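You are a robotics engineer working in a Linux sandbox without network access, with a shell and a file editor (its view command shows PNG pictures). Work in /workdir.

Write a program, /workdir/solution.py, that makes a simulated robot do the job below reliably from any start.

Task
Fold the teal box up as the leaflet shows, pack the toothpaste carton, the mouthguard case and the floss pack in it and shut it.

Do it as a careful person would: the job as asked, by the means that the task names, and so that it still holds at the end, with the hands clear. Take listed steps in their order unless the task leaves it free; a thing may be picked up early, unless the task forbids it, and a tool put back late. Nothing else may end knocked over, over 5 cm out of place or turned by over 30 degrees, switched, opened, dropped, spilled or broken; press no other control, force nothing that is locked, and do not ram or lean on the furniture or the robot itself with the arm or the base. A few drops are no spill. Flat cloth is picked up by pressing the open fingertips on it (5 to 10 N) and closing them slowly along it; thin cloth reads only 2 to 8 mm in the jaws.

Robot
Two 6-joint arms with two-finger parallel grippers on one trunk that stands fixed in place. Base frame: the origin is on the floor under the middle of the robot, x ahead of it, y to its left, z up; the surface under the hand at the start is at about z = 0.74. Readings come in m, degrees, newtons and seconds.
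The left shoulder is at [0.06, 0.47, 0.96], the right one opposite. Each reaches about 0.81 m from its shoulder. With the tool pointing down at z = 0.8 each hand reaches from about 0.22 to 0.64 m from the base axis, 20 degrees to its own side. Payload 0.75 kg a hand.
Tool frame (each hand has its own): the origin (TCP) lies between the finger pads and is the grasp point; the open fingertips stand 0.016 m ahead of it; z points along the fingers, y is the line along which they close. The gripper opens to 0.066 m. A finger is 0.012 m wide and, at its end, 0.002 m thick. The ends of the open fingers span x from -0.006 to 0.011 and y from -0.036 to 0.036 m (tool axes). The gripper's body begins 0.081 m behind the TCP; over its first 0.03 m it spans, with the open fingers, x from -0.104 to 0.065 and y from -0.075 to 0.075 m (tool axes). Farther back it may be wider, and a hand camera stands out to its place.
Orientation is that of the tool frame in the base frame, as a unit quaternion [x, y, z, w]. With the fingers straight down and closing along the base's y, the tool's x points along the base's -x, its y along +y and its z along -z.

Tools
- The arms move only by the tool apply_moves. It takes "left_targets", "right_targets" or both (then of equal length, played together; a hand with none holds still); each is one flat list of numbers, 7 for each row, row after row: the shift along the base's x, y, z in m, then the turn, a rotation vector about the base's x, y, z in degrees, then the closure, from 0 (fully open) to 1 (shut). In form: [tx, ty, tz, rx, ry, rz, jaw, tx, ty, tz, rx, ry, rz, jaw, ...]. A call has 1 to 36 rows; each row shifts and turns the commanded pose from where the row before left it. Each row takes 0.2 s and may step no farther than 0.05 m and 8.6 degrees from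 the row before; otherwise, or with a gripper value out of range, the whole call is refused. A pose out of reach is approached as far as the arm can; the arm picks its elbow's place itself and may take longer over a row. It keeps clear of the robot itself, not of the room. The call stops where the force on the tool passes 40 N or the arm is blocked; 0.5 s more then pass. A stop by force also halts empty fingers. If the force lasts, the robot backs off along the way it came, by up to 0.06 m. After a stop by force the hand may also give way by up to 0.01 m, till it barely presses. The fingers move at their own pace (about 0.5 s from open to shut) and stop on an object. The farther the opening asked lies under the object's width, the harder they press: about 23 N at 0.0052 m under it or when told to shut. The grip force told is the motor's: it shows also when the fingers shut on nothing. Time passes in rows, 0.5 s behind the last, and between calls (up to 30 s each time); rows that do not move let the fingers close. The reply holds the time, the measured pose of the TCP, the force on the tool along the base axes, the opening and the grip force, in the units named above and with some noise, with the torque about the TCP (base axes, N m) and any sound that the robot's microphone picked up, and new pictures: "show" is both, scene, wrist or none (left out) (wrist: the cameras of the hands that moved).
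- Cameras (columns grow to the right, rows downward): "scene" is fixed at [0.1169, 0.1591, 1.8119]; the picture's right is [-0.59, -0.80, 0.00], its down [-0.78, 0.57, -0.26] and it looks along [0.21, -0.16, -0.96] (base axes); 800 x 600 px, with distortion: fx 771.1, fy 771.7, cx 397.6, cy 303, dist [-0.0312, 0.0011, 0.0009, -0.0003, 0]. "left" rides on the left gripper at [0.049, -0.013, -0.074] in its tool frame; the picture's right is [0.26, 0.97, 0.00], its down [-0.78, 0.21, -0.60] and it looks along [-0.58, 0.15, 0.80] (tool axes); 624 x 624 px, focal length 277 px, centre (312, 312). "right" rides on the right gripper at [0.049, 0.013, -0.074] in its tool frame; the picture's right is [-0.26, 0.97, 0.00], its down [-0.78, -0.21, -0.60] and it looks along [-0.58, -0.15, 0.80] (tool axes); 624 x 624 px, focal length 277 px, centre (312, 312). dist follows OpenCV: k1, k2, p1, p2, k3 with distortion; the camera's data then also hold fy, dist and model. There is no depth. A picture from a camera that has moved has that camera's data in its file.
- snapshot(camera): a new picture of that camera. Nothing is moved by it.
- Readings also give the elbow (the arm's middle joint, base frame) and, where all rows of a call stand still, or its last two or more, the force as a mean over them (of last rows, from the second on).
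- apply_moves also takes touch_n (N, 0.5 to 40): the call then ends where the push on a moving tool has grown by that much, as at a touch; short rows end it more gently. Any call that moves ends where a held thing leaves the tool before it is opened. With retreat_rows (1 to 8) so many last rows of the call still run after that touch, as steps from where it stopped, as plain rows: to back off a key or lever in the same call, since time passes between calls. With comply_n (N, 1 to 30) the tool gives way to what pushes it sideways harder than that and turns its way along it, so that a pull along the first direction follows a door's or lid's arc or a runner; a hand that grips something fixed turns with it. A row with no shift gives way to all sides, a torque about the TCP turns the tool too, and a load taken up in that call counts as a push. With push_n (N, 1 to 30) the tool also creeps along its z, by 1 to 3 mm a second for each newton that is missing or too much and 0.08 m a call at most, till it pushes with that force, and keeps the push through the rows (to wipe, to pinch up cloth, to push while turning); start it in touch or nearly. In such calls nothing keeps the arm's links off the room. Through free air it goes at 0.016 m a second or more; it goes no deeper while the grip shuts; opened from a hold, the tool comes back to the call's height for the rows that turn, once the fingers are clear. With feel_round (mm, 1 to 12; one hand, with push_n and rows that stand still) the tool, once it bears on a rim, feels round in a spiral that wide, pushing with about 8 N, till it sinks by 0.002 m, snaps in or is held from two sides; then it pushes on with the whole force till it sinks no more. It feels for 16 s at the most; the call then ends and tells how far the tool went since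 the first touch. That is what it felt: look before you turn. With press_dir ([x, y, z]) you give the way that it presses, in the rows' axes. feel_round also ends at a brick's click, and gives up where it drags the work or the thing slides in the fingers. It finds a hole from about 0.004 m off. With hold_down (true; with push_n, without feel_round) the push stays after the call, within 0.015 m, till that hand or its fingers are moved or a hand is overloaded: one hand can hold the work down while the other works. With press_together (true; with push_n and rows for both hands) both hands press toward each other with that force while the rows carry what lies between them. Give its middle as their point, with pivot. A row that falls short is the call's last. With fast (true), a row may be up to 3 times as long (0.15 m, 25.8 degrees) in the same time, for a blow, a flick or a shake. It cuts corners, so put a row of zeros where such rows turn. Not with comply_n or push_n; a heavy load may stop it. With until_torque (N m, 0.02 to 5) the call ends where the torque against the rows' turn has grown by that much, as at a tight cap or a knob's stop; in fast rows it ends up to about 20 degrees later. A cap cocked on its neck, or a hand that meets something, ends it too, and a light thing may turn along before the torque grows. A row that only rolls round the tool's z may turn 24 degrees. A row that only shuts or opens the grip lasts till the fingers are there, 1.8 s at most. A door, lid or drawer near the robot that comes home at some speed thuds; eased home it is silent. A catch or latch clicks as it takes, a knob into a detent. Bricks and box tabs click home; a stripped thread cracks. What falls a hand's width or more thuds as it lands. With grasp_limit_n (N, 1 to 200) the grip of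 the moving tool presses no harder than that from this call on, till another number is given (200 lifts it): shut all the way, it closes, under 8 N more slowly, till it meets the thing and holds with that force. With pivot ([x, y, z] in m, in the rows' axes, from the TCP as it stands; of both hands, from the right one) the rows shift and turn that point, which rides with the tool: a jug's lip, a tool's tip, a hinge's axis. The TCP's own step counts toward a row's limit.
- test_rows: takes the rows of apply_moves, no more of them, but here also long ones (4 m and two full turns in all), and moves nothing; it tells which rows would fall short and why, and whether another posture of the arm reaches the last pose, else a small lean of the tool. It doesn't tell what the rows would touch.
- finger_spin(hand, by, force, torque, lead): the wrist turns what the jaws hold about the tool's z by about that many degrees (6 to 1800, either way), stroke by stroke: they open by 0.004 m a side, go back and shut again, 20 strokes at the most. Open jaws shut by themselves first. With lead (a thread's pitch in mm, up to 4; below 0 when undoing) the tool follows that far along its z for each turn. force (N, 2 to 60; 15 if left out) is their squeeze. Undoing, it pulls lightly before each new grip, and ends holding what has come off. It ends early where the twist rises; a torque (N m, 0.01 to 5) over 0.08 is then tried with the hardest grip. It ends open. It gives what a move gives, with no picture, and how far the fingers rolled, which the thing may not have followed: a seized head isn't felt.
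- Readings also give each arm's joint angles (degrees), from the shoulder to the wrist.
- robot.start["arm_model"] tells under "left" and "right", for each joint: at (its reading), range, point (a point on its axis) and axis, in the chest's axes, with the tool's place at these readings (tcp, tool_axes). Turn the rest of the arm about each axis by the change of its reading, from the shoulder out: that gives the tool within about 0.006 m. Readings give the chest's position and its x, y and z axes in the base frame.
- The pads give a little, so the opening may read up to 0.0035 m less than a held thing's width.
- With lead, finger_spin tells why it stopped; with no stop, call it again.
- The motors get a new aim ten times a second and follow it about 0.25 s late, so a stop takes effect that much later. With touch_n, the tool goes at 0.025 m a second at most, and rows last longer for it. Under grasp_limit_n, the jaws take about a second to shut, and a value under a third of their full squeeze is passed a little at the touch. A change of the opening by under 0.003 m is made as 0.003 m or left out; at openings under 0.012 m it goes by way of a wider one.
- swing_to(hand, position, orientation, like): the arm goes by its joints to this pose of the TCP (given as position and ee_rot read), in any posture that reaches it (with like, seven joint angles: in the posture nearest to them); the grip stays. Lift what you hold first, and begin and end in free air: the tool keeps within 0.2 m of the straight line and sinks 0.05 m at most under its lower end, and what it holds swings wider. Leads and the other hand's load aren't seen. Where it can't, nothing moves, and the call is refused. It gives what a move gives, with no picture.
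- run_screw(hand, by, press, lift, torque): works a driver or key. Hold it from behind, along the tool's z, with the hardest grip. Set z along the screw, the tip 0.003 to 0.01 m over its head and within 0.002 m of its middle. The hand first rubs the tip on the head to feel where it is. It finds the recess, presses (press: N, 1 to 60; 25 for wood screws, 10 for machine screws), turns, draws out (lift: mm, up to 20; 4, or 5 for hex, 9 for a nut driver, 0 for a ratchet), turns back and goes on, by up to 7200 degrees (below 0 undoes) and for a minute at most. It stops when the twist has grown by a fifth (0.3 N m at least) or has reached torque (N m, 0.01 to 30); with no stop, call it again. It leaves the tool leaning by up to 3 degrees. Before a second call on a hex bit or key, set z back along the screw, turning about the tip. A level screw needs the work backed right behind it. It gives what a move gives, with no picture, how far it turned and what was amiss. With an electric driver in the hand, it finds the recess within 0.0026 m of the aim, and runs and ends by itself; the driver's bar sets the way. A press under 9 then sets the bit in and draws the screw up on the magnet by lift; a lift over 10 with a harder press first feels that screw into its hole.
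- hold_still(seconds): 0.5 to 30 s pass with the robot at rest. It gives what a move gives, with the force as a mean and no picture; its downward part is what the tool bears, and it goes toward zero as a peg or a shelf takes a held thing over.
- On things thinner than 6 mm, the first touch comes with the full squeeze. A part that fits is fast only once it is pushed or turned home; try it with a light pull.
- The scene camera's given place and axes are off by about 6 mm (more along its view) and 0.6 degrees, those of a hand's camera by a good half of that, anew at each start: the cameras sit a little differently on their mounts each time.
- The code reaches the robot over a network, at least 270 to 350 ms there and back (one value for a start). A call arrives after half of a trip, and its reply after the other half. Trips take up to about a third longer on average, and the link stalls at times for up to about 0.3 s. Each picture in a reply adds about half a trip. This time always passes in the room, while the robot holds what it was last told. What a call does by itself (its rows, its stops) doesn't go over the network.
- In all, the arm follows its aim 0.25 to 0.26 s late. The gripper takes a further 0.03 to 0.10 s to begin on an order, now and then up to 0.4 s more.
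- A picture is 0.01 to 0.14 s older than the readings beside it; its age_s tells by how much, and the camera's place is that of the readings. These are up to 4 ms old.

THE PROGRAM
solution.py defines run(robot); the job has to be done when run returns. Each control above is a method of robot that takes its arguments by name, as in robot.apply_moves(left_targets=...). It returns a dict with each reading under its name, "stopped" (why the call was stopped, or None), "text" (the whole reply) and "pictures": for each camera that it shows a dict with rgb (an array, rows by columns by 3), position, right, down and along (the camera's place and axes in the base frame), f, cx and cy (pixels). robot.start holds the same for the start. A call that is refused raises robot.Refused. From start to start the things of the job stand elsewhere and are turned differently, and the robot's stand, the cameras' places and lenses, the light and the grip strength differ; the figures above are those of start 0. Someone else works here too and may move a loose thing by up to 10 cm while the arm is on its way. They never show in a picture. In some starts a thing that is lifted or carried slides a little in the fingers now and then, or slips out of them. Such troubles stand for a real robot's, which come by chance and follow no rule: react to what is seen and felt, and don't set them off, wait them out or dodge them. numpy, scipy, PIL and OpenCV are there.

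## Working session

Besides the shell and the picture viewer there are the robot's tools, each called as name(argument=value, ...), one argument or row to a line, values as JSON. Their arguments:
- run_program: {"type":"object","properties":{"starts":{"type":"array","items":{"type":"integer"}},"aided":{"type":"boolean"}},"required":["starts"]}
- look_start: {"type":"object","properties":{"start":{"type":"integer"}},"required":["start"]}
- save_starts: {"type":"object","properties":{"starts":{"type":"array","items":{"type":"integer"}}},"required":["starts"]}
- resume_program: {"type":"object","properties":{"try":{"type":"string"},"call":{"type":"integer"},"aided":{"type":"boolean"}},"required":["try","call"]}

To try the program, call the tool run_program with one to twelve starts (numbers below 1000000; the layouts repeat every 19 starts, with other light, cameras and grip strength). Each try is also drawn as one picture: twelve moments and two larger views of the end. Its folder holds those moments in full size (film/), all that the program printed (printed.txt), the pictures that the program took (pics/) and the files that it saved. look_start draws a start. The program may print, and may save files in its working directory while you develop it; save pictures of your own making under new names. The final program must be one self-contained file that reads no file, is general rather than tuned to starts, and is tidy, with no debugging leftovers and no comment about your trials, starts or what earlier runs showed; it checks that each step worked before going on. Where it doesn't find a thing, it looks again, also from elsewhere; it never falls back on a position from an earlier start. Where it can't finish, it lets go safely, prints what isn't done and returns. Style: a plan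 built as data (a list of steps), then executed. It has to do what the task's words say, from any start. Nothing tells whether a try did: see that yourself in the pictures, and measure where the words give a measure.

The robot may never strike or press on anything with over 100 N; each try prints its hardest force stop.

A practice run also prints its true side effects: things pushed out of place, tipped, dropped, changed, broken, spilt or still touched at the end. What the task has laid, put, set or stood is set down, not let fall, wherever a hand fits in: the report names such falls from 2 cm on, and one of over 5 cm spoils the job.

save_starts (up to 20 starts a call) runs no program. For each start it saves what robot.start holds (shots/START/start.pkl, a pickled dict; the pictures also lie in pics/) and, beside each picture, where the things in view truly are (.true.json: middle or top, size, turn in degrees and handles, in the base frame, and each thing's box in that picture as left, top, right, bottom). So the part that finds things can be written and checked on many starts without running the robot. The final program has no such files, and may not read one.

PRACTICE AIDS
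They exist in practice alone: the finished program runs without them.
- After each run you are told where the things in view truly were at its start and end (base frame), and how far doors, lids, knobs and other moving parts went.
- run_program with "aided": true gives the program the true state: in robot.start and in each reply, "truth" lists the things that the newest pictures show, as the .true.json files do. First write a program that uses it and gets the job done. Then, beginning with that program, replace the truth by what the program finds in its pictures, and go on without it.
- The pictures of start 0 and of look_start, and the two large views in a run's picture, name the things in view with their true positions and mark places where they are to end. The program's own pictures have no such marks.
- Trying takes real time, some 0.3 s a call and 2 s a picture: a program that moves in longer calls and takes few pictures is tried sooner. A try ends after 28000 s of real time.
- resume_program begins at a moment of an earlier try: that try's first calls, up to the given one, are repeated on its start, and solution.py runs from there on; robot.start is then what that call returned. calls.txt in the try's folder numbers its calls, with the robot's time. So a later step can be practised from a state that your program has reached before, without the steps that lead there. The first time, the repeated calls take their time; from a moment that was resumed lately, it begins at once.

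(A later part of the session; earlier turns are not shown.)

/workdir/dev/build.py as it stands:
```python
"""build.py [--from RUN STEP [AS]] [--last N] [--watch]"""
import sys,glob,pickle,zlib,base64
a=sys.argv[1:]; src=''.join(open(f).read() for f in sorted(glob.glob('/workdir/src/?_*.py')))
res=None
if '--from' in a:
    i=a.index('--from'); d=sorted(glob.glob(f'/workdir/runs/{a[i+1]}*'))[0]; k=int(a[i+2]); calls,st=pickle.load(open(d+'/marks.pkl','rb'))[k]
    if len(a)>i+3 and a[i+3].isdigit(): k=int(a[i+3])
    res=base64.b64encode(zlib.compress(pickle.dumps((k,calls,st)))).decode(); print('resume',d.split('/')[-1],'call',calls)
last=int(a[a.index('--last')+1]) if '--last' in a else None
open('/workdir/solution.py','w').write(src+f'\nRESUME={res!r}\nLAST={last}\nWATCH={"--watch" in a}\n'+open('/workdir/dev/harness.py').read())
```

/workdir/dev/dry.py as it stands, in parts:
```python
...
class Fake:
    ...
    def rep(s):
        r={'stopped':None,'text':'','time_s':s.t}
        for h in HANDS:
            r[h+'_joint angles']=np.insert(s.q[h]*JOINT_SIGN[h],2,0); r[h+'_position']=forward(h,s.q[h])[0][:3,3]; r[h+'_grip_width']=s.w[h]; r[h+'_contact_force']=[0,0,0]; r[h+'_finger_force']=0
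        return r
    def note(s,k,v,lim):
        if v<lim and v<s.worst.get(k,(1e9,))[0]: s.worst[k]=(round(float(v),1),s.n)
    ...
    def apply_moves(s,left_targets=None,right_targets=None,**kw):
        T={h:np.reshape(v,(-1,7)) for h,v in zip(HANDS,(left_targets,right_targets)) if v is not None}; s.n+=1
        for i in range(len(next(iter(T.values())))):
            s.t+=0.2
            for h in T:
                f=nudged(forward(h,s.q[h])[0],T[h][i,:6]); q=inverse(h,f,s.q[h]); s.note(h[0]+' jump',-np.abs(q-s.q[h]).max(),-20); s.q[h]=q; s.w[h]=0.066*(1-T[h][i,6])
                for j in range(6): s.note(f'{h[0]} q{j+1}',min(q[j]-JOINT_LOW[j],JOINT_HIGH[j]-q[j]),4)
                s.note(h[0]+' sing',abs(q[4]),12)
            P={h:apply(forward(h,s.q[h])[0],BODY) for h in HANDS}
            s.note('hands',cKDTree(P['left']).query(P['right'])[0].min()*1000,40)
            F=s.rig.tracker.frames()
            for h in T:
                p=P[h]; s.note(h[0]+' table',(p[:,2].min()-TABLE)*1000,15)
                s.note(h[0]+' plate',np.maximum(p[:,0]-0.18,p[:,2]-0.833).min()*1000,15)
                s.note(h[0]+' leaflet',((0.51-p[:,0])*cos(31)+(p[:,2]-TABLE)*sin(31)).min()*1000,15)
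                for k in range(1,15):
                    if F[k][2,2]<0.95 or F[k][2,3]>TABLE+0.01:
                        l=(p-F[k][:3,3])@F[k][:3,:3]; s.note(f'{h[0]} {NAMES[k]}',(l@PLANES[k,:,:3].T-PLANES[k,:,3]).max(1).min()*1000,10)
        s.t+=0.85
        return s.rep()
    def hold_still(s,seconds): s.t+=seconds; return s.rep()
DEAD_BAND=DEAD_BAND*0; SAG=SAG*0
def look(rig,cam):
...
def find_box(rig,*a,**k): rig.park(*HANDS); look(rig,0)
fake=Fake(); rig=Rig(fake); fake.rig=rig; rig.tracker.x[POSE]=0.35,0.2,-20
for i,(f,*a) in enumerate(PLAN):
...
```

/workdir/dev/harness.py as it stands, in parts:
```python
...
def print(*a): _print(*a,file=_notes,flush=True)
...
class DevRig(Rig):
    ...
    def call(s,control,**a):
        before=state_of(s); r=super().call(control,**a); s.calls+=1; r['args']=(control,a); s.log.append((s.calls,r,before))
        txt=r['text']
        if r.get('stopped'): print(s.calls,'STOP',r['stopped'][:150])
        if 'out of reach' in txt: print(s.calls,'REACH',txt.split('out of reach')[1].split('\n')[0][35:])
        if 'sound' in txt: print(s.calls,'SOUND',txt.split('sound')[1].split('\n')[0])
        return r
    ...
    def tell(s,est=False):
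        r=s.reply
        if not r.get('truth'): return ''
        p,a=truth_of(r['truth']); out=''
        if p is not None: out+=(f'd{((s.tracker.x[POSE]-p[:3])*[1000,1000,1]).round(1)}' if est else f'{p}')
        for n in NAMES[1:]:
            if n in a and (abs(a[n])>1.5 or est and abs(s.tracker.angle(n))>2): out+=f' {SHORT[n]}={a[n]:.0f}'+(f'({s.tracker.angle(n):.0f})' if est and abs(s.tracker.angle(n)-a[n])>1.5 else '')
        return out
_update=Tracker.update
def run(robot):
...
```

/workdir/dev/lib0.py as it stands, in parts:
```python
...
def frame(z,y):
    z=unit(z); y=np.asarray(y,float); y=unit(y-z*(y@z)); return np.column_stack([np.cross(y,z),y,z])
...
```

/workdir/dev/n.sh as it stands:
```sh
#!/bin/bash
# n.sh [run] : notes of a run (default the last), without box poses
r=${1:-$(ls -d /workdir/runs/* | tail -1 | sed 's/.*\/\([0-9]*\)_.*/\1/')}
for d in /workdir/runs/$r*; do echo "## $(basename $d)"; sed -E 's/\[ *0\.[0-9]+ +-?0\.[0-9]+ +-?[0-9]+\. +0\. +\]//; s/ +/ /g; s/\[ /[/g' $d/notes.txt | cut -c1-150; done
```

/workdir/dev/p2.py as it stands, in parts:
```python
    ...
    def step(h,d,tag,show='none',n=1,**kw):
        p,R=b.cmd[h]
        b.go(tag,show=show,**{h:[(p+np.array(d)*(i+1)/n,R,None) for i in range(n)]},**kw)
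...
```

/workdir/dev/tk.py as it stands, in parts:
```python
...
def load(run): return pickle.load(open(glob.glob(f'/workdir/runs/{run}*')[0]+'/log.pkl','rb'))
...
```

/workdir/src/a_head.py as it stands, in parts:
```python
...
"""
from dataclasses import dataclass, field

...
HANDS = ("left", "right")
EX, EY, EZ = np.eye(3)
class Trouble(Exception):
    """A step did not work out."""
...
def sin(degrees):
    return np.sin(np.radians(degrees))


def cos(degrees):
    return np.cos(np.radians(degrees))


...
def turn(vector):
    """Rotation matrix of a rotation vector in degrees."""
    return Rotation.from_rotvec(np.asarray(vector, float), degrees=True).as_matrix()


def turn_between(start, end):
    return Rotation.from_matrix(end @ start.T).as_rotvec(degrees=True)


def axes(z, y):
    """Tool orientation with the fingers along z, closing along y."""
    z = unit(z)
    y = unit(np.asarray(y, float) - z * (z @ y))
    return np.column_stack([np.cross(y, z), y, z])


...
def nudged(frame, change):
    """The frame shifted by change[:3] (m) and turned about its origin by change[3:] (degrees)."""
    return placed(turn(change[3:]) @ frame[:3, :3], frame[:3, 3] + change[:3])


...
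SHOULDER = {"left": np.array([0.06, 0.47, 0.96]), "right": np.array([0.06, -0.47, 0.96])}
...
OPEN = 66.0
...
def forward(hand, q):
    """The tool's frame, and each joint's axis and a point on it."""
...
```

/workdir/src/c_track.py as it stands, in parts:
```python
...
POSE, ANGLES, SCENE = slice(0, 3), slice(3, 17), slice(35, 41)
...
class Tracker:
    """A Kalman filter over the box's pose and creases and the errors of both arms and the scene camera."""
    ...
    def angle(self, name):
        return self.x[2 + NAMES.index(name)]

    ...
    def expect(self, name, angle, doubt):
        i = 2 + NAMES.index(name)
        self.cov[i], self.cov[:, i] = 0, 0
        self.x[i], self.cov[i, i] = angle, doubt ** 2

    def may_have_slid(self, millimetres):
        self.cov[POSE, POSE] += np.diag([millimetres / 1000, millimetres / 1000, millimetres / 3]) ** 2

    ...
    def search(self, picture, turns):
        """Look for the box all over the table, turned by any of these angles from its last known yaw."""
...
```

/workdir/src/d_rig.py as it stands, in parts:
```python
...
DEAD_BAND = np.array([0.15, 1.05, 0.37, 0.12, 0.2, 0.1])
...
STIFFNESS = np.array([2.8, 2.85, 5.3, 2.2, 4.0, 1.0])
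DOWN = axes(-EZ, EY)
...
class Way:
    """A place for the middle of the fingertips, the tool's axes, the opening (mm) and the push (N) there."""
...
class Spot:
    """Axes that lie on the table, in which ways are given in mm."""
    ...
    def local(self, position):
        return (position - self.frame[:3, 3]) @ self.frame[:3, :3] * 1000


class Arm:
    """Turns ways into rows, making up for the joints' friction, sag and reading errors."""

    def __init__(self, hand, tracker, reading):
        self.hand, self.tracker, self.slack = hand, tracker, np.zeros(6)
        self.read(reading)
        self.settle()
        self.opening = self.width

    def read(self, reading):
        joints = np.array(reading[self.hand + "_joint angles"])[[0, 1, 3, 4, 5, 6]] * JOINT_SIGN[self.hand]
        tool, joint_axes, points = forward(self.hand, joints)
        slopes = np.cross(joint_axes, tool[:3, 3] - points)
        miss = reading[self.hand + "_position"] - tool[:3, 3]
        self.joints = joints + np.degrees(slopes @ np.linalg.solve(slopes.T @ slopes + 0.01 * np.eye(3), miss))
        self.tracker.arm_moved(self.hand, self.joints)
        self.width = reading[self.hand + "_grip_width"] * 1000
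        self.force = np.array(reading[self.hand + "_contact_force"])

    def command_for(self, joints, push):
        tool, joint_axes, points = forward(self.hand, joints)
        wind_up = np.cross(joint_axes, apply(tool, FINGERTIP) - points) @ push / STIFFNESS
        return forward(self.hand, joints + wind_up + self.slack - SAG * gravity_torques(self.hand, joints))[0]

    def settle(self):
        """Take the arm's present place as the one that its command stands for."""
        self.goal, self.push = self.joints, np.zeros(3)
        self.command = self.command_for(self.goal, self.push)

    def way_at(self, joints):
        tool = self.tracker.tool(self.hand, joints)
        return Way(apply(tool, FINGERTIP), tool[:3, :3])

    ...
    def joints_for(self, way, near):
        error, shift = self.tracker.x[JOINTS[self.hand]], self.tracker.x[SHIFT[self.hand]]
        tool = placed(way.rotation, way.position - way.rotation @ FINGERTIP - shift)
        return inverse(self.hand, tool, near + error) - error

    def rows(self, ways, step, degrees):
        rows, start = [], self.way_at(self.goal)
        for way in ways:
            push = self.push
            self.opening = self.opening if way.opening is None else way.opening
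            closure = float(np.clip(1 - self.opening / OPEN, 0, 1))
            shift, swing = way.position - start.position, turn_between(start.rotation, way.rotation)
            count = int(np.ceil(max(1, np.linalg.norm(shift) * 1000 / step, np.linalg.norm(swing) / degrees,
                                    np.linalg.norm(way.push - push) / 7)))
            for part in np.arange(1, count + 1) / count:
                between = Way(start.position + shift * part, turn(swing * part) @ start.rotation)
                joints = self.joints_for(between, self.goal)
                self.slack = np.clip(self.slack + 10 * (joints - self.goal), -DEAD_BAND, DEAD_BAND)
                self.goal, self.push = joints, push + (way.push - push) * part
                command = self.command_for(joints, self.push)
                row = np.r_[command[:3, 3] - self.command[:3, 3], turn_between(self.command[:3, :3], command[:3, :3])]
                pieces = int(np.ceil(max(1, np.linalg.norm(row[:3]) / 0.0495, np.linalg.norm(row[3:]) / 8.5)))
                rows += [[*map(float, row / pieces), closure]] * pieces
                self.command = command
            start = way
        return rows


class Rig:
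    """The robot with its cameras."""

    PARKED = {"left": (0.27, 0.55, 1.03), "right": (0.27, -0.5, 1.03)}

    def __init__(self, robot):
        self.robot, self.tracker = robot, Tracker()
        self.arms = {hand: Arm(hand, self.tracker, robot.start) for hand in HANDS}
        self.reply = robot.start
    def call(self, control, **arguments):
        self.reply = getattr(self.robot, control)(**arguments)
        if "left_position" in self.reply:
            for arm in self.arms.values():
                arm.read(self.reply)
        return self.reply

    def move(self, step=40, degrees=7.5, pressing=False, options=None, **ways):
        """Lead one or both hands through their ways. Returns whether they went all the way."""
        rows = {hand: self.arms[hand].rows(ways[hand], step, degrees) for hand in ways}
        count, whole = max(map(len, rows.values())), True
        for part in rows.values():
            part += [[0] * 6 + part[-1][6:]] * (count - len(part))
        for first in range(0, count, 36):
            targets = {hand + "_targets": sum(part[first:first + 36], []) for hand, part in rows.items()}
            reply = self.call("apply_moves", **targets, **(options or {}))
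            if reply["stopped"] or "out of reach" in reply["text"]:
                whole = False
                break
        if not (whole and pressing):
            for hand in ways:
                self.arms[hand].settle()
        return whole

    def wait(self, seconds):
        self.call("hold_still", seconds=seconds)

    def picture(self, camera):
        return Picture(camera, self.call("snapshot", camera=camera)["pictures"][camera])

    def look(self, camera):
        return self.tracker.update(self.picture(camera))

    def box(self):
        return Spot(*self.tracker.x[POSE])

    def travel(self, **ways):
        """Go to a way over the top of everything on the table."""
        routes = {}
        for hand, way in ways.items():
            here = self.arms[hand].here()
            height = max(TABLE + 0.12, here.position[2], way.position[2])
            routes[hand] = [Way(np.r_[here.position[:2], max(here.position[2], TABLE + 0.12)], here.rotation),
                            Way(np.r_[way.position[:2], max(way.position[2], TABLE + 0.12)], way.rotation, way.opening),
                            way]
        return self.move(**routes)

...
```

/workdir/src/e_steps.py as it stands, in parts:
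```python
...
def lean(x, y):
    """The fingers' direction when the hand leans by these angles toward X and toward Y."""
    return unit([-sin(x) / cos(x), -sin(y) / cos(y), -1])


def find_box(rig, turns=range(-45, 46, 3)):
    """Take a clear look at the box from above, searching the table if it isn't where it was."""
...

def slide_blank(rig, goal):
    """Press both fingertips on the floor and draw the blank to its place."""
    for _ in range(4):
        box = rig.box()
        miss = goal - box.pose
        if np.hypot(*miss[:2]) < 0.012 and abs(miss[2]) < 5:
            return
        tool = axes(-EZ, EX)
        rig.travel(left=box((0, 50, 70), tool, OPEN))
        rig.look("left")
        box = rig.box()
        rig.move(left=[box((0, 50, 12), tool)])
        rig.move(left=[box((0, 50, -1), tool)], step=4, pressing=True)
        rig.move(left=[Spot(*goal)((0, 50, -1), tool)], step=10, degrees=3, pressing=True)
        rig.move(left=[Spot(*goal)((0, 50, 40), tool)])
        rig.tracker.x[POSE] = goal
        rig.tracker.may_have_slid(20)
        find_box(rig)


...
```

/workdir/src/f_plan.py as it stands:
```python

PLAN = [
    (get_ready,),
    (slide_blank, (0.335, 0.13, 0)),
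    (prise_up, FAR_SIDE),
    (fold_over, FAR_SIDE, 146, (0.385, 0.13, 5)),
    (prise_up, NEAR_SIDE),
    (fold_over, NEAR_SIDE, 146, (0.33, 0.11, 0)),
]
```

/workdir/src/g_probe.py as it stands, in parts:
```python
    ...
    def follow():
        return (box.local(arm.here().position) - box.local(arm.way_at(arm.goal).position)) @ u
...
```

```bash
cd /workdir && rm src/g_probe.py && python3 - <<'E'
import re
s=open('src/d_rig.py').read()
a=s.index('    def rows(self, ways'); b=s.index('class Rig:')
s=s[:a]+'''    def plan(self, ways, step, degrees):
        """The commanded frames and closures, one for each row, that lead through the ways."""
        plan, start, last = [], self.way_at(self.goal), self.command
        for way in ways:
            push = self.push
            self.opening = self.opening if way.opening is None else way.opening
            closure = float(np.clip(1 - self.opening / OPEN, 0, 1))
            shift, swing = way.position - start.position, turn_between(start.rotation, way.rotation)
            count = int(np.ceil(max(1, np.linalg.norm(shift) * 1000 / step, np.linalg.norm(swing) / degrees,
                                    np.linalg.norm(way.push - push) / 7) - 1e-6))
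            for part in np.arange(1, count + 1) / count:
                between = Way(start.position + shift * part, turn(swing * part) @ start.rotation)
                joints = self.joints_for(between, self.goal)
                self.slack = np.clip(self.slack + 10 * (joints - self.goal), -DEAD_BAND, DEAD_BAND)
                self.goal, self.push = joints, push + (way.push - push) * part
                command = self.command_for(joints, self.push)
                plan += [(command, closure)] * int(np.ceil(row_between(last, command)[1]))
                last = command
            start = way
        return plan

    def rows(self, plan):
        rows = []
        for command, closure in plan:
            row, lengths = row_between(self.command, command)
            self.command = nudged(self.command, row / lengths)
            rows += [*map(float, row / lengths), closure]
        return rows


'''+s[b:]
s=s.replace('''class Arm:
''','''def row_between(start, end):
    """The shift and turn from one frame to another, and how many rows they take."""
    row = np.r_[end[:3, 3] - start[:3, 3], turn_between(start[:3, :3], end[:3, :3])]
    return row, max(1, np.linalg.norm(row[:3]) / 0.0495, np.linalg.norm(row[3:]) / 8.5)


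class Arm:
''')
s=s.replace('''        self.force = np.array(''','''        self.squeeze = reading[self.hand + "_finger_force"]
        self.force = np.array(''')
a=s.index('    def move(self'); b=s.index('    def wait(self')
s=s[:a]+'''    def move(self, step=40, degrees=7.5, pressing=False, options=None, **ways):
        """Lead one or both hands through their ways. Raises Trouble if they are stopped."""
        arms = [self.arms[hand] for hand in ways]
        plans = [arm.plan(ways[arm.hand], step, degrees) for arm in arms]
        count, done = max(map(len, plans)), 0
        while done < count:
            part = range(done, min(count, done + 36))
            targets = {arm.hand + "_targets": arm.rows([plan[min(i, len(plan) - 1)] for i in part])
                       for arm, plan in zip(arms, plans)}
            stopped = self.call("apply_moves", **targets, **(options or {}))["stopped"]
            done += len(part)
            if stopped:
                for arm in arms:
                    arm.command = forward(arm.hand, arm.joints)[0]
                if "left the tool" not in stopped:
                    for arm in arms:
                        arm.goal, arm.push = arm.joints, np.zeros(3)
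                    raise Trouble(stopped)
                row = re.search(r"row (\\d+)", stopped)
                done = part[int(row[1]) - 1] if row else part[-1]
            elif "out of reach" in self.reply["text"]:
                for arm in arms:
                    arm.settle()
                raise Trouble("a place is out of reach")
        if not pressing:
            for arm in arms:
                arm.settle()

'''+s[b:]
s=s.replace("        return self.move(**routes)","        self.move(**routes)")
open('src/d_rig.py','w').write(s)
s=open('src/a_head.py').read().replace('from dataclasses','import re\nfrom dataclasses'); open('src/a_head.py','w').write(s)
s=open('src/e_steps.py').read()
s=s[:s.index('def slide_blank')]
s+='''def pressing_tool(hand, angle):
    """Shut fingers that point down, with the hand leaning toward its own side."""
    return axes(lean(0, angle), EX) if hand == "left" else axes(lean(0, -angle), -EX)


def slide_box(rig, goal, left, right):
    """Press a fingertip of each hand on these points of the card and draw the box to its place."""
    spots = {"left": (left, pressing_tool("left", 10)), "right": (right, pressing_tool("right", 30))}
    for _ in range(4):
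        miss = goal - rig.box().pose
        if np.hypot(*miss[:2]) < 0.012 and abs(miss[2]) < 4:
            return
        start, hands = rig.box(), HANDS
        if np.linalg.norm(start((*right, 0), DOWN).position[:2] - SHOULDER["right"][:2]) > 0.66:
            hands, miss = ("left",), np.array([min(miss[0], 0), 0.6 * miss[1], 0])

        def ways(part, height, press=0):
            spot = Spot(*(start.pose + part * miss))
            return {hand: spot((*spots[hand][0], height), spots[hand][1], 0, -press * EZ) for hand in hands}

        rig.travel(**ways(0, 50))
        rig.follow([ways(0, 12)], step=15)
        rig.follow([ways(0, 4), ways(0, 4, 8)], step=4, pressing=True)
        rig.follow([ways(part, 4, 8) for part in np.linspace(0, 1, int(2 + np.abs(miss * [100, 100, 0.5]).max()))]
                   + [ways(1, 4), ways(1, 30)], step=15)
        rig.tracker.x[POSE] += miss
        rig.tracker.may_have_slid(15)
        find_box(rig)
    raise Trouble("the box does not slide to its place")


@dataclass
class Flap:
    """A panel that lies flat, and how to take it: at a point of its crease, from which it reaches outward."""
    name: str
    hand: str
    point: tuple
    outward: tuple
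    width: float
    closing: int


def rest_after(angle):
    """The angle to which a crease springs back."""
    return max(0, 0.63 * (angle - 10))


class Folder:
    """A hand astride a crease: its inner fingertip pins the card down, its outer one works the panel."""

    def __init__(self, rig, flap):
        self.rig, self.flap, self.arm = rig, flap, rig.arms[flap.hand]
        self.outward, self.point = np.array([*flap.outward, 0.0]), np.array([*flap.point, 0.0])
        self.wide, self.rest = min(OPEN, flap.width + 13), rig.tracker.angle(flap.name)

    def way(self, behind, tilt, gap, press=0, up=0, opening=None):
        """The inner fingertip so far behind the crease, and the outer one a gap from it, raised by the tilt."""
        across = cos(tilt) * self.outward + sin(tilt) * EZ
        tool = axes(sin(tilt) * self.outward - cos(tilt) * EZ, self.flap.closing * across)
        heel = self.point - (behind + 2.5) * self.outward + (max(3, -gap * sin(tilt)) + up) * EZ
        return self.rig.box()(heel + (2.5 + gap / 2) * across, tool, opening or gap, -press * EZ)

    def go(self, *ways, **manner):
        self.rig.move(**{self.flap.hand: ways}, pressing=True, **manner)

    def anchor(self, behind):
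        """Correct the box's place by the inner fingertip, which is known to be so far behind the crease."""
        box, here = self.rig.box(), self.arm.here()
        heel = here.position - self.flap.closing * here.rotation[:, 1] * (self.arm.width / 2 + 2.5) / 1000
        miss = (box.local(heel) - self.point) @ self.outward + behind + 2.5
        self.rig.tracker.x[:2] += (box.frame[:3, :3] @ self.outward)[:2] * miss / 1000

    def sight(self):
        """Come down over the panel and look at it on the way."""
        for height, go in ((105, self.rig.travel), (25 + self.flap.width * sin(self.rest), None)):
            way = self.way(8, -5, self.wide, up=height)
            go(**{self.flap.hand: way}) if go else self.rig.move(**{self.flap.hand: [way]}, step=20)
            if self.rig.look(self.flap.hand) < 0.55:
                raise Trouble(f"the {self.flap.name} is not in sight")

    def stroke(self):
        """Pinch the panel by its edge and tip it up. Returns whether the pinch held."""
        flat, wide, length = self.rest < 4, self.wide, self.flap.width * cos(self.rest)
        behind, low, level = wide - length, -np.degrees(5.5 / wide), -np.degrees(2.1 / wide)
        self.go(self.way(behind - 5, low, wide, up=5), step=12)
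        self.go(self.way(behind - 5, low, wide), self.way(behind - 5, low, wide, 4), self.way(behind + 4, low, wide, 4), step=6)
        self.anchor(behind)
        self.go(self.way(behind, level, wide, 4), self.way(behind, level, wide, 20))
        self.go(self.way(behind, level, wide, 20, opening=length - 7), options={"grasp_limit_n": 14})
        gap = self.arm.width + 1.5
        behind, start, held = gap - length, self.rest, True
        self.anchor(behind)
        note(self.rig, f"pinch w {self.arm.width:.1f} f {self.arm.squeeze}")
        for tilt in (3, 7, 10, 13, 16) if flat else (6, 16, 26, 36, 46):
            press = min(20, 22 - tilt / 8)
            self.go(self.way(behind + min(tilt, 24) / 12, tilt, gap, press, opening=length - 7), degrees=1 if flat else 2.5)
            held = self.arm.squeeze > 3
            if not held:
                break
            self.rest = max(self.rest, rest_after(1.2 * tilt + 2 + start))
        note(self.rig, f"tilt {tilt} w {self.arm.width:.1f} f {self.arm.squeeze} F {self.arm.force}")
        if held:
            self.anchor(behind)
        self.go(self.way(behind, tilt, gap, 6, opening=OPEN), self.way(behind, tilt, OPEN, 4), self.way(behind, tilt, OPEN, 4),
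                self.way(5, tilt, OPEN, up=4), self.way(5, 0, OPEN, up=5), step=15)
        note(self.rig, f"rest {self.rest:.0f}")
        self.rig.tracker.expect(self.flap.name, self.rest, 4)
        self.rig.tracker.may_have_slid(3 if held else 12)
        return held

    def sweep(self, behind, path):
        """Pin the card and lead the outer finger along the path of tilts and gaps, then let the panel go."""
        tilt, gap = path[0]
        self.go(self.way(behind, tilt, gap, up=4), self.way(behind, tilt, gap), self.way(behind, tilt, gap, 12), step=12)
        for tilt, gap in path[1:]:
            self.go(self.way(behind, tilt, gap, 12), degrees=4, options={"grasp_limit_n": 20})
            note(self.rig, f"sweep {tilt} {gap} w {self.arm.width:.1f} f {self.arm.squeeze} F {self.arm.force}")
        self.rig.wait(1)
        self.anchor(behind)
        self.go(*(self.way(behind, tilt * (1 - part), gap + (OPEN - gap) * part, 8) for part in np.linspace(0, 1, 8)[1:]),
                self.way(behind, 0, OPEN, up=4))
        note(self.rig, "swept")


def fold_up(rig, flap, deep):
    folder = Folder(rig, flap)
    held = False
    for _ in range(7):
        if not held:
            folder.sight()
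        held = folder.stroke()
        if held and folder.rest > 28:
            break
    folder.sweep(6, [(0, 60), (0, 50), (0, 40), (0, 30), (0, 20), (0, 8), (25, 8), (48, 8)])
    if deep:
        folder.sweep(deep, [(30, 66), (35, 55), (40, 44), (45, 33), (48, 22), (50, 12)])
    rig.move(**{flap.hand: [folder.way(10, 0, OPEN, up=80)]})
    rig.tracker.expect(flap.name, 95 if deep else 80, 6)
    rig.tracker.may_have_slid(8)
    find_box(rig)


FAR_SIDE = Flap("far side", "left", (86.5, 35), (1, 0), 53, 1)
NEAR_SIDE = Flap("near side", "left", (-86.5, 35), (-1, 0), 53, -1)
'''
open('src/e_steps.py','w').write(s)
s=open('src/d_rig.py').read()
s=s.replace('''    def wait(self''','''    def follow(self, steps, **manner):
        """Like move, for a list of steps that each give a way for every moving hand."""
        self.move(**{hand: [step[hand] for step in steps] for hand in steps[0]}, **manner)

    def wait(self''')
open('src/d_rig.py','w').write(s)
open('src/f_plan.py','w').write('''

PLAN = [
    (get_ready,),
    (slide_box, (0.335, 0.13, 0), (0, 160), (0, -155)),
    (fold_up, FAR_SIDE, 20),
    (slide_box, (0.385, 0.13, 5), (0, 160), (0, -155)),
    (fold_up, NEAR_SIDE, 0),
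    (slide_box, (0.33, 0.03, 0), (0, 160), (0, -155)),
]
''')
s=open('dev/harness.py').read()
s=s.replace("_update=Tracker.update","def note(rig,text): print(' ',rig.calls,text,rig.tell())\n_update=Tracker.update")
s=s.replace("if 'sound' in txt","if 'sound' in txt.lower()").replace("txt.split('sound')[1]","txt.lower().split('sound')[1]")
open('dev/harness.py','w').write(s)
s=open('dev/dry.py').read()
s=s.replace("r[h+'_finger_force']=0","r[h+'_finger_force']=10").replace("fake=Fake();","def note(*a): pass\nfake=Fake();")
s=s.replace("s.w[h]=0.066*(1-T[h][i,6])","s.w[h]=s.w[h] if kw.get('grasp_limit_n')==14 or (s.hold==T[h][i,6]) else 0.066*(1-T[h][i,6]); s.hold=T[h][i,6] if kw.get('grasp_limit_n')==14 or s.hold==T[h][i,6] else None").replace("    n=0\n","    n=0; hold=None\n")
s=s.replace("DEAD_BAND=DEAD_BAND*0;","STIFFNESS=STIFFNESS*1e6; DEAD_BAND=DEAD_BAND*0;")
open('dev/dry.py','w').write(s)
E
python3 dev/dry.py
```

```text
0 get_ready t=4 {}
1 slide_box t=20 {}
2 fold_up t=89 {'l table': (12.5, 37), 'l jump': (-21.7, 38)}
3 slide_box t=104 {}
4 fold_up t=161 {'l plate': (6.0, 3), 'l table': (15.0, 30)}
5 slide_box t=177 {}
```

```bash
cd /workdir && sed -i 's/(0.385, 0.13, 5)/(0.39, 0.13, 7)/' src/f_plan.py && python3 dev/build.py && python3 - <<'E'
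import json,glob
for s in range(19):
    f=glob.glob(f'/workdir/shots/{s}/pics/*scene*.true.json')[0]; T=json.load(open(f))
    T=T if isinstance(T,list) else T.get('things',T)
    print(s,' | '.join(f"{t['name'][:5]} {t['centre'][0]:.2f},{t['centre'][1]:.2f},{t.get('yaw',0):.0f}" for t in T if 'centre' in t and not t['name'].startswith('teal box ') and not t['name'].startswith('goal')))
E
```

```text
0 teal  0.33,0.11,-10 | tooth 0.25,-0.14,-16 | mouth 0.49,-0.26,124 | floss 0.43,-0.16,-126
1 teal  0.35,0.13,-2 | tooth 0.46,-0.17,-1 | mouth 0.34,-0.14,-31 | floss 0.53,-0.02,177
2 teal  0.33,0.13,12 | tooth 0.44,-0.10,-7 | mouth 0.41,-0.20,62 | floss 0.53,-0.23,-80
3 teal  0.43,0.24,6 | tooth 0.36,-0.01,-19 | mouth 0.34,-0.10,-39 | floss 0.51,-0.03,81
4 teal  0.38,0.15,28 | tooth 0.55,-0.02,20 | mouth 0.35,-0.22,-106 | floss 0.44,-0.21,-100
5 teal  0.31,0.15,-32 | tooth 0.45,-0.31,77 | mouth 0.36,-0.17,-158 | floss 0.45,-0.06,-114
6 teal  0.46,0.32,-19 | tooth 0.38,0.00,25 | mouth 0.23,-0.11,-64 | floss 0.50,0.05,-82
7 teal  0.27,0.20,6 | tooth 0.29,-0.04,-143 | mouth 0.42,-0.15,56 | floss 0.50,-0.06,111
8 teal  0.41,0.14,-19 | tooth 0.63,-0.10,74 | mouth 0.54,-0.12,-80 | floss 0.46,-0.17,-86 | new s 0.35,-0.65,-90
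9 teal  0.32,0.25,-23 | tooth 0.32,-0.03,-113 | mouth 0.45,-0.09,-172 | floss 0.47,0.07,-24
10 teal  0.29,0.14,-13 | tooth 0.27,-0.09,-38 | mouth 0.39,-0.18,-118 | floss 0.46,-0.06,105
11 teal  0.35,0.19,-10 | tooth 0.43,-0.11,1 | mouth 0.39,-0.28,-67 | floss 0.48,-0.01,-10 | leafl 0.73,0.07,-83
12 teal  0.29,0.15,-8 | tooth 0.32,-0.11,-42 | mouth 0.31,-0.27,175 | floss 0.46,-0.12,171
13 teal  0.32,0.23,20 | tooth 0.36,-0.02,-157 | mouth 0.40,-0.22,-10 | floss 0.50,-0.12,-171
14 teal  0.40,0.19,0 | tooth 0.31,-0.08,-24 | mouth 0.49,-0.26,-143 | floss 0.49,-0.07,40
15 teal  0.34,0.14,-28 | tooth 0.27,-0.09,-45 | mouth 0.53,-0.03,-107 | floss 0.49,-0.19,154
16 teal  0.38,0.22,-13 | tooth 0.51,-0.20,-40 | mouth 0.38,-0.25,115 | floss 0.35,-0.10,156
17 teal  0.30,0.05,7 | tooth 0.23,-0.23,95 | mouth 0.39,-0.27,-102 | floss 0.42,-0.18,-33
18 teal  0.37,0.13,9 | tooth 0.37,-0.14,19 | mouth 0.44,-0.23,106 | floss 0.52,-0.10,-11
```

run_program(
  starts=[0,1,4],
  aided=true,
)

```text
start 0: the program ran to its end; ended at 296 s after 141 calls; force stops 0; side effects: none; picture: runs/028_start0/film.png
truly, at the start (base frame, m): teal box middle [0.332, 0.114, 0.741], turned -10.0 degrees; toothpaste carton middle [0.253, -0.136, 0.753], turned -16.0 degrees; teal box inside top [0.332, 0.116, 0.743], turned -10.0 degrees; mouthguard case middle [0.487, -0.256, 0.752], turned 124.0 degrees; floss pack middle [0.434, -0.159, 0.75], turned -126.0 degrees; teal box back wall middle [0.35, 0.216, 0.741], turned to -0.0 degrees (shut 90.0, open 0.0); teal box front wall middle [0.313, 0.013, 0.741], turned to -0.0 degrees (shut 90.0, open 0.0); teal box left side middle [0.22, 0.134, 0.741], turned to -0.0 degrees (shut 90.0, open 0.0); teal box right side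 middle [0.443, 0.094, 0.741], turned to -0.0 degrees (shut 90.0, open 0.0); teal box wall top middle [0.308, -0.017, 0.741], turned to -0.0 degrees (shut 90.0, open 0.0); teal box left back ear middle [0.239, 0.235, 0.741], turned to 0.0 degrees (shut 90.0, open 0.0); teal box right back ear middle [0.461, 0.195, 0.741], turned to 0.0 degrees (shut 90.0, open 0.0); teal box left front ear middle [0.202, 0.034, 0.741], turned to -0.0 degrees (shut 90.0, open 0.0); teal box right front ear middle [0.425, -0.007, 0.741], turned to -0.0 degrees (shut 90.0, open 0.0); teal box inner wall middle [0.303, -0.046, 0.741], turned to -0.0 degrees (shut 90.0, open 0.0); teal box lid middle [0.367, 0.313, 0.741], turned to 0.0 degrees (shut 90.0, open 0.0)
truly, at the end (base frame, m): teal box middle [0.326, 0.021, 0.742], turned 0.0 degrees; toothpaste carton middle [0.228, -0.173, 0.753], turned -42.0 degrees; teal box inside top [0.326, 0.023, 0.743], turned 0.0 degrees; mouthguard case middle [0.487, -0.256, 0.752], turned 124.0 degrees; floss pack middle [0.437, -0.164, 0.75], turned -125.0 degrees; new sieve middle [0.3, -0.7, 0.766], turned -90.0 degrees; teal box lid flap middle [0.324, 0.316, 0.742], turned to 0.2 degrees (shut 90.0, open 0.0); teal box left lid wing middle [0.222, 0.225, 0.742], turned to 0.6 degrees (shut 90.0, open 0.0); teal box lid middle [0.325, 0.222, 0.741], turned to 0.0 degrees (shut 90.0, open 0.0)
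truly, parts that move: teal box back wall turns from 90 (shut) to 0 (open) degrees: -0 at the start, -0.2 to 0.1 on the way, -0 at the end; teal box front wall turns from 90 (shut) to 0 (open) degrees: -0 at the start, -0 to 0.2 on the way, -0 at the end; teal box left side turns from 90 (shut) to 0 (open) degrees: -0 at the start, -0 to 126.9 on the way, 70.2 at the end; teal box right side turns from 90 (shut) to 0 (open) degrees: -0 at the start, -0 to 126.2 on the way, 70.9 at the end; teal box wall top turns from 90 (shut) to 0 (open) degrees: -0 at the start, -0.1 to -0 on the way, -0 at the end; teal box left back ear turns from 90 (shut) to 0 (open) degrees: 0 at the start, -0.1 to 0.3 on the way, -0.1 at the end; teal box right back ear turns from 90 (shut) to 0 (open) degrees: 0 at the start, -0.1 to 0 on the way, -0.1 at the end; teal box left front ear turns from 90 (shut) to 0 (open) degrees: -0 at the start, -0 to 0.1 on the way, 0.1 at the end

start 1: the program ran to its end; ended at 95 s after 47 calls; force stops 1, the hardest at 40 N; side effects: none; picture: runs/028_start1/film.png
truly, at the start (base frame, m): teal box middle [0.346, 0.132, 0.741], turned -2.0 degrees; toothpaste carton middle [0.464, -0.172, 0.753], turned -1.0 degrees; teal box inside top [0.346, 0.134, 0.743], turned -2.0 degrees; mouthguard case middle [0.338, -0.139, 0.752], turned -31.0 degrees; floss pack middle [0.526, -0.018, 0.75], turned 177.0 degrees; teal box back wall middle [0.35, 0.235, 0.741], turned to -0.0 degrees (shut 90.0, open 0.0); teal box inner wall middle [0.341, -0.031, 0.741], turned to -0.0 degrees (shut 90.0, open 0.0); teal box wall top middle [0.342, -0.001, 0.741], turned to -0.0 degrees (shut 90.0, open 0.0); teal box right back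 ear middle [0.463, 0.23, 0.741], turned to 0.0 degrees (shut 90.0, open 0.0); teal box right side middle [0.459, 0.128, 0.741], turned to -0.0 degrees (shut 90.0, open 0.0); teal box front wall middle [0.343, 0.029, 0.741], turned to -0.0 degrees (shut 90.0, open 0.0); teal box lid middle [0.353, 0.333, 0.741], turned to 0.0 degrees (shut 90.0, open 0.0); teal box left back ear middle [0.237, 0.238, 0.741], turned to 0.0 degrees (shut 90.0, open 0.0); teal box left side middle [0.233, 0.136, 0.741], turned to -0.0 degrees (shut 90.0, open 0.0); teal box right lid wing middle [0.456, 0.333, 0.741], turned to 0.0 degrees (shut 90.0, open 0.0); teal box left front ear middle [0.23, 0.033, 0.741], turned to -0.0 degrees (shut 90.0, open 0.0)
truly, at the end (base frame, m): teal box middle [0.319, 0.13, 0.742], turned -2.0 degrees; toothpaste carton middle [0.464, -0.172, 0.753], turned -1.0 degrees; teal box inside top [0.319, 0.132, 0.743], turned -2.0 degrees; mouthguard case middle [0.338, -0.139, 0.752], turned -31.0 degrees; floss pack middle [0.526, -0.018, 0.75], turned 177.0 degrees; teal box right side middle [0.429, 0.125, 0.755], turned to 29.9 degrees (shut 90.0, open 0.0); teal box right back ear middle [0.433, 0.228, 0.755], turned to 0.0 degrees (shut 90.0, open 0.0); teal box back wall middle [0.324, 0.233, 0.742], turned to -0.0 degrees (shut 90.0, open 0.0); teal box right front ear middle [0.424, 0.023, 0.755], turned to -0.0 degrees (shut 90.0, open 0.0); teal box right lid wing middle [0.43, 0.33, 0.742], turned to 0.3 degrees (shut 90.0, open 0.0); teal box front wall middle [0.315, 0.027, 0.742], turned to 0.1 degrees (shut 90.0, open 0.0); teal box lid middle [0.328, 0.331, 0.741], turned to 0.0 degrees (shut 90.0, open 0.0); teal box wall top middle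 [0.313, -0.003, 0.742], turned to 0.0 degrees (shut 90.0, open 0.0); teal box left side middle [0.206, 0.135, 0.742], turned to 0.4 degrees (shut 90.0, open 0.0); teal box inner wall middle [0.312, -0.032, 0.742], turned to 0.0 degrees (shut 90.0, open 0.0); teal box left back ear middle [0.211, 0.237, 0.742], turned to 0.0 degrees (shut 90.0, open 0.0)
truly, parts that move: teal box back wall turns from 90 (shut) to 0 (open) degrees: -0 at the start, -0 to 0.1 on the way, -0 at the end; teal box inner wall turns from 90 (shut) to 0 (open) degrees: -0 at the start, -0 to -0 on the way, 0 at the end; teal box wall top turns from 90 (shut) to 0 (open) degrees: -0 at the start, -0 to -0 on the way, 0 at the end; teal box right back ear turns from 90 (shut) to 0 (open) degrees: 0 at the start, 0 to 0 on the way, 0 at the end; teal box right side turns from 90 (shut) to 0 (open) degrees: -0 at the start, -0 to 55.7 on the way, 29.9 at the end; teal box front wall turns from 90 (shut) to 0 (open) degrees: -0 at the start, -0 to 0.2 on the way, 0.1 at the end; teal box lid turns from 90 (shut) to 0 (open) degrees: 0 at the start, -0.1 to 0 on the way, 0 at the end; teal box left back ear turns from 90 (shut) to 0 (open) degrees: 0 at the start, 0 to 0 on the way, 0 at the end

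start 4: the program ran to its end; ended at 360 s after 178 calls; force stops 0; side effects: none; picture: runs/028_start4/film.png
truly, at the start (base frame, m): teal box middle [0.382, 0.154, 0.741], turned 28.0 degrees; toothpaste carton middle [0.553, -0.021, 0.753], turned 20.0 degrees; teal box inside top [0.381, 0.156, 0.743], turned 28.0 degrees; mouthguard case middle [0.348, -0.224, 0.752], turned -106.0 degrees; floss pack middle [0.441, -0.207, 0.75], turned -100.0 degrees; teal box left side middle [0.281, 0.102, 0.741], turned to -0.0 degrees (shut 90.0, open 0.0); teal box left front ear middle [0.329, 0.011, 0.741], turned to -0.0 degrees (shut 90.0, open 0.0); teal box front wall middle [0.43, 0.062, 0.741], turned to -0.0 degrees (shut 90.0, open 0.0); teal box wall top middle [0.443, 0.036, 0.741], turned to -0.0 degrees (shut 90.0, open 0.0); teal box inner wall middle [0.457, 0.01, 0.741], turned to -0.0 degrees (shut 90.0, open 0.0); teal box left back ear middle [0.234, 0.193, 0.741], turned to 0.0 degrees (shut 90.0, open 0.0); teal box back wall middle [0.334, 0.246, 0.741], turned to -0.0 degrees (shut 90.0, open 0.0); teal box right side middle [0.482, 0.206, 0.741], turned to -0.0 degrees (shut 90.0, open 0.0); teal box right front ear middle [0.529, 0.115, 0.741], turned to -0.0 degrees (shut 90.0, open 0.0); teal box right back ear middle [0.435, 0.297, 0.741], turned to 0.0 degrees (shut 90.0, open 0.0); teal box left lid wing middle [0.197, 0.288, 0.741], turned to 0.0 degrees (shut 90.0, open 0.0)
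truly, at the end (base frame, m): teal box middle [0.408, 0.129, 0.742], turned 1.0 degrees; toothpaste carton middle [0.557, -0.021, 0.753], turned 21.0 degrees; teal box inside top [0.408, 0.131, 0.743], turned 1.0 degrees; mouthguard case middle [0.348, -0.224, 0.752], turned -106.0 degrees; floss pack middle [0.441, -0.207, 0.75], turned -100.0 degrees; new sieve middle [0.3, -0.65, 0.766], turned -90.0 degrees; teal box lid flap middle [0.4, 0.424, 0.742], turned to 0.0 degrees (shut 90.0, open 0.0); teal box left lid wing middle [0.3, 0.331, 0.742], turned to 0.1 degrees (shut 90.0, open 0.0); teal box lid middle [0.403, 0.33, 0.742], turned to -0.0 degrees (shut 90.0, open 0.0)
truly, parts that move: teal box left side turns from 90 (shut) to 0 (open) degrees: -0 at the start, -0.1 to 15.9 on the way, 0.4 at the end; teal box left front ear turns from 90 (shut) to 0 (open) degrees: -0 at the start, -0 to 0.1 on the way, 0.1 at the end; teal box front wall turns from 90 (shut) to 0 (open) degrees: -0 at the start, -0 to 1.3 on the way, 0 at the end; teal box wall top turns from 90 (shut) to 0 (open) degrees: -0 at the start, -0 to -0 on the way, -0 at the end; teal box inner wall turns from 90 (shut) to 0 (open) degrees: -0 at the start, -0 to 0.1 on the way, 0 at the end; teal box left back ear turns from 90 (shut) to 0 (open) degrees: 0 at the start, 0 to 0.9 on the way, 0.9 at the end; teal box back wall turns from 90 (shut) to 0 (open) degrees: -0 at the start, -0 to 2.1 on the way, -0 at the end; teal box right side turns from 90 (shut) to 0 (open) degrees: -0 at the start, -0 to 54.3 on the way, 12.1 at the end
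```

```bash
cd /workdir && sed -i 's/cut -c1-150/cut -c1-${W:-130}/' dev/n.sh && dev/n.sh 028_start0 | head -75; dev/n.sh 028_start1 | tail -22
```

```text
## 028_start0
== 0 get_ready call 0 t=0.0
 3 see scene 1.00 d[5.4 13.7 -0.7]
== 1 slide_box call 3 t=None
 9 see scene 1.00 d[6.9 12.9 -0.4]
== 2 fold_up call 9 t=None
 11 see left 0.99 d[6.9 12.2 -0.4]
 13 see left 0.96 d[7.8 11.1 -0.4]
 17 pinch w 65.0 f 12.6 
 21 tilt 13 w 46.0 f 0.0 F [5.8 -6.2 18.3] 
 22 rest 2 
 24 see left 1.00 d[8. 10.5 -0.2]
 26 see left 0.98 d[7.7 10.7 -0.2]
 30 pinch w 63.9 f 13.8 
 35 tilt 16 w 62.5 f 12.2 F [11.4 -8.4 19.4] fs=22
 36 rest 9 fs=5
 40 pinch w 65.1 f 12.8 fs=5
 43 tilt 26 w 43.6 f 0.1 F [6.9 -6.2 15.2] fs=12
 44 rest 12 fs=12
 46 see left 1.00 d[9.9 11.3 -0.2] fs=12
 48 see left 0.99 d[8.6 11.1 -0.2] fs=12
 52 pinch w 64.3 f 12.8 fs=12
 57 tilt 46 w 48.1 f 14.0 F [3.9 -1.9 19.8] fs=60
 58 rest 38 fs=28
 60 sweep 0 50 w 49.9 f 0.0 F [14.4 -9.2 8.1] fs=28
61 STOP stopped in row 1 (left hand): the held thing left the tool; the commanded pose is now the measured one
 62 sweep 0 40 w 38.5 f 4.6 F [14.1 -10.1 -0.8] fs=37
63 STOP stopped in row 1 (left hand): the held thing left the tool; the commanded pose is now the measured one
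 64 sweep 0 30 w 28.5 f 4.2 F [15.3 -10.6 3.1] fs=51
65 STOP stopped in row 1 (left hand): the held thing left the tool; the commanded pose is now the measured one
 66 sweep 0 20 w 18.6 f 2.7 F [8.1 -7.4 2.7] fs=66
67 STOP stopped in row 1 (left hand): the held thing left the tool; the commanded pose is now the measured one
 68 sweep 0 8 w 6.6 f 3.9 F [10. -9.6 2. ] fs=80
 69 sweep 25 8 w 7.7 f 1.2 F [8.9 -11.5 -2.8] fs=104
 70 sweep 48 8 w 8.2 f 2.8 F [-1.2 0.7 10.6] fs=126
 72 swept fs=68
 74 sweep 35 55 w 54.1 f 0.2 F [8.5 -9.3 1.7] fs=68
 75 sweep 40 44 w 43.5 f 0.2 F [4.1 -1.2 10.4] fs=77
 76 sweep 45 33 w 32.6 f 0.1 F [5.1 -1.6 8.9] fs=92
 77 sweep 48 22 w 21.6 f 0.2 F [6.2 -2.6 9.7] fs=112
 78 sweep 50 12 w 11.0 f 0.0 F [5.5 -2.6 9.3] fs=126
 80 swept fs=72
 83 see scene 1.00 d[7.9 11.1 -0.3]
== 3 slide_box call 83 t=None
 89 see scene 1.00 d[8. 11.2 -0.5]
== 4 fold_up call 89 t=None
 91 see left 0.99 d[7.5 11. -0.5] fs=72
 93 see left 0.92 d[7.6 11. -0.5] fs=72
 97 pinch w 62.8 f 13.9 fs=72
 102 tilt 16 w 61.5 f 12.4 F [-11.4 11.9 31.5] ns=22 fs=72
 103 rest 7 ns=5 fs=72
 107 pinch w 61.4 f 13.4 ns=5 fs=72
 112 tilt 46 w 49.0 f 6.9 F [-10.9 1.9 20.2] ns=54 fs=72
 113 rest 34 ns=24 fs=71
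 115 sweep 0 50 w 49.5 f 0.0 F [-10. 13.3 26.5] ns=24 fs=71
116 STOP stopped in row 1 (left hand): the held thing left the tool; the commanded pose is now the measured one
 117 sweep 0 40 w 39.1 f 5.5 F [0.5 -4.9 12.1] ns=38 fs=71
118 STOP stopped in row 1 (left hand): the held thing left the tool; the commanded pose is now the measured one
 119 sweep 0 30 w 28.7 f 3.9 F [-4. 4.8 8. ] ns=54 fs=71
 120 sweep 0 20 w 19.9 f 2.2 F [-9.3 7.4 13.1] ns=65 fs=71
121 STOP stopped in row 1 (left hand): the held thing left the tool; the commanded pose is now the measured one
 122 sweep 0 8 w 8.0 f 1.0 F [-9.8 8.1 13.9] ns=79 fs=71
 123 sweep 25 8 w 8.2 f 1.1 F [-11.2 8.2 10.4] ns=103 fs=71
 124 sweep 48 8 w 8.4 f 0.0 F [-9. 6.7 8.8] ns=126 fs=71
 126 swept ns=70 fs=71
 129 see scene 0.98 d[7.8 10.6 -0.8]
== 5 slide_box call 129 t=None
 135 see scene 0.98 d[6.9 11.1 -0.3]
 141 see scene 0.99 d[6.3 10.7 -0.1]
== 6 END call 141 [0.332 0.032 -0.069]
 17 rest 7 fs=5
 21 pinch w 62.3 f 11.9 fs=5
 24 tilt 26 w 46.6 f 0.0 F [4.7 -1.7 9.6] fs=10
 25 rest 11 fs=10
 27 see left 1.00 d[-1.1 0.4 0.2] fs=10
 29 see left 1.00 d[-2.6 1. 0.2] fs=10
 33 pinch w 64.0 f 12.3 fs=10
 38 tilt 46 w 48.6 f 12.1 F [2.5 -3. 20.7] fs=56
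 39 rest 37 fs=25
 41 sweep 0 50 w 49.5 f 0.1 F [17.1 -10.1 8.2] fs=15
 42 sweep 0 40 w 43.3 f 10.2 F [17.1 -11. 8.7] fs=19
 43 sweep 0 30 w 37.2 f 17.7 F [15. -8.5 9.1] fs=22
 44 sweep 0 20 w 35.2 f 19.7 F [11.9 -5.7 11.6] fs=24
 45 sweep 0 8 w 32.6 f 17.7 F [17.3 -9. 12.6] fs=26
 46 sweep 25 8 w 32.6 f 17.9 F [-1.2 0.2 28. ] fs=50
47 STOP stopped in row 4 (left hand): the force on the tool passed its limit at 40 N (the readings are from after the stop); the c
Traceback (most recent call last):
 File "solution.py", line 931, in move
 ok=super().move(*a,**k)
 File "solution.py", line 667, in move
 raise Trouble(stopped)
<run_path>.Trouble: stopped in row 4 (left hand): the force on the tool passed its limit at 40 N (the readings are from after the 
```

```bash
cd /workdir && dev/n.sh 028_start4 | grep -v sweep | cut -c1-110
```

```text
## 028_start4
== 0 get_ready call 0 t=0.0
 3 see scene 0.99 d[-3.8 -3.2 -0.4]
== 1 slide_box call 3 t=None
 9 see scene 1.00 d[-3.5 -3.1 -0.4]
 15 see scene 1.00 d[-3.4 -3. 0.2]
 21 see scene 1.00 d[-4.1 -3.7 -0.4]
== 2 fold_up call 21 t=None
 23 see left 0.99 d[-2.7 -4.3 -0.4]
 25 see left 0.98 d[-2.1 -4.7 -0.5]
 29 pinch w 65.2 f 12.1 
 34 tilt 16 w 63.7 f 13.3 F [10.9 -6.8 22.3] fs=23
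 35 rest 7 fs=5
 39 pinch w 63.6 f 12.8 fs=5
 42 tilt 26 w 47.0 f 0.0 F [9.6 -6.3 15.4] fs=9
 43 rest 11 fs=9
 45 see left 1.00 d[1.1 -3.4 -0.2] fs=9
 47 see left 0.99 d[-0.5 -3.5 -0.2] fs=9
 51 pinch w 65.2 f 11.8 fs=9
 56 tilt 46 w 49.6 f 12.9 F [4.3 -3.4 21.3] fs=54
 57 rest 37 fs=24
 67 swept fs=13
 75 swept fs=12
 78 see scene 0.73 d[-1.7 -4.2 -0.5]
== 3 slide_box call 78 t=None
 84 see scene 0.85 d[-2.1 -4.3 0.2]
== 4 fold_up call 84 t=None
 86 see left 0.79 d[-3.1 -4.2 0.3] fs=12(111)
 88 see left 0.77 d[-3.6 -3.6 0.3] fs=12(110)
 92 pinch w 61.3 f 12.5 fs=12
 96 tilt 13 w 45.5 f 0.0 F [-6.6 6.1 15.4] fs=12
 97 rest 2 fs=12
 99 see left 0.85 d[-4.7 -5.6 -0. ] fs=12(110)
 101 see left 0.77 d[-3.9 -5.3 -0.1] fs=12(110)
 105 pinch w 62.4 f 11.8 fs=12
 107 tilt 7 w 46.8 f 0.8 F [0.3 5.2 15.6] fs=12
 108 rest 2 fs=12
 110 see left 0.84 d[-5.9 -1.4 0.1] ns=0(2) fs=12(110)
 112 see left 0.74 d[-5.2 -1.6 0.1] fs=12(110)
 116 pinch w 47.0 f 3.7 fs=12
 117 tilt 3 w 45.8 f 0.4 F [-4.6 7.1 14.7] fs=12
 118 rest 2 fs=12
 120 see left 0.82 d[-5.8 -3.9 0.3] fs=12(110)
 122 see left 0.77 d[-5.9 -4.3 0.4] fs=12(109)
 126 pinch w 63.8 f 12.7 fs=12
 128 tilt 7 w 46.8 f 1.7 F [-1.8 5.5 18.3] fs=12
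 129 rest 2 fs=12
 131 see left 0.77 d[-4.9 -4.9 -0.4] fs=12(109)
 133 see left 0.76 d[-5.3 -4.5 -0.4] fs=12(109)
 137 pinch w 60.8 f 13.1 fs=12
 142 tilt 16 w 46.3 f 0.1 F [-5.4 6.3 14.8] fs=12
 143 rest 6 fs=12
 145 see left 0.86 d[-7.9 -4.6 0.2] ns=0(2) fs=12(109)
 147 see left 0.76 d[-7.1 -4.4 0.2] fs=12(109)
 151 pinch w 60.8 f 12.9 fs=12
 153 tilt 16 w 46.3 f 0.0 F [-6.2 5.6 15.3] fs=12
 154 rest 6 fs=12
 156 see left 0.84 d[-8.7 -2.9 0.5] ns=1(3) fs=12(109)
 158 see left 0.79 d[-8. -2.5 0.4] fs=12(109)
 162 pinch w 61.5 f 12.3 fs=12
 164 tilt 16 w 46.8 f 0.0 F [-6.3 4.2 11.6] fs=12
 165 rest 6 fs=12
 175 swept fs=12
 178 see scene 0.43 d[-15.6 -0.7 2.4]
 178 see scene 0.42 d[-4. -1. -0.6]
Traceback (most recent call last):
 File "solution.py", line 880, in fold_up
 find_box(rig)
 ~~~~~~~~^^^^^
 File "solution.py", line 728, in find_box
 raise Trouble("the box is not in sight")
<run_path>.Trouble: the box is not in sight
```

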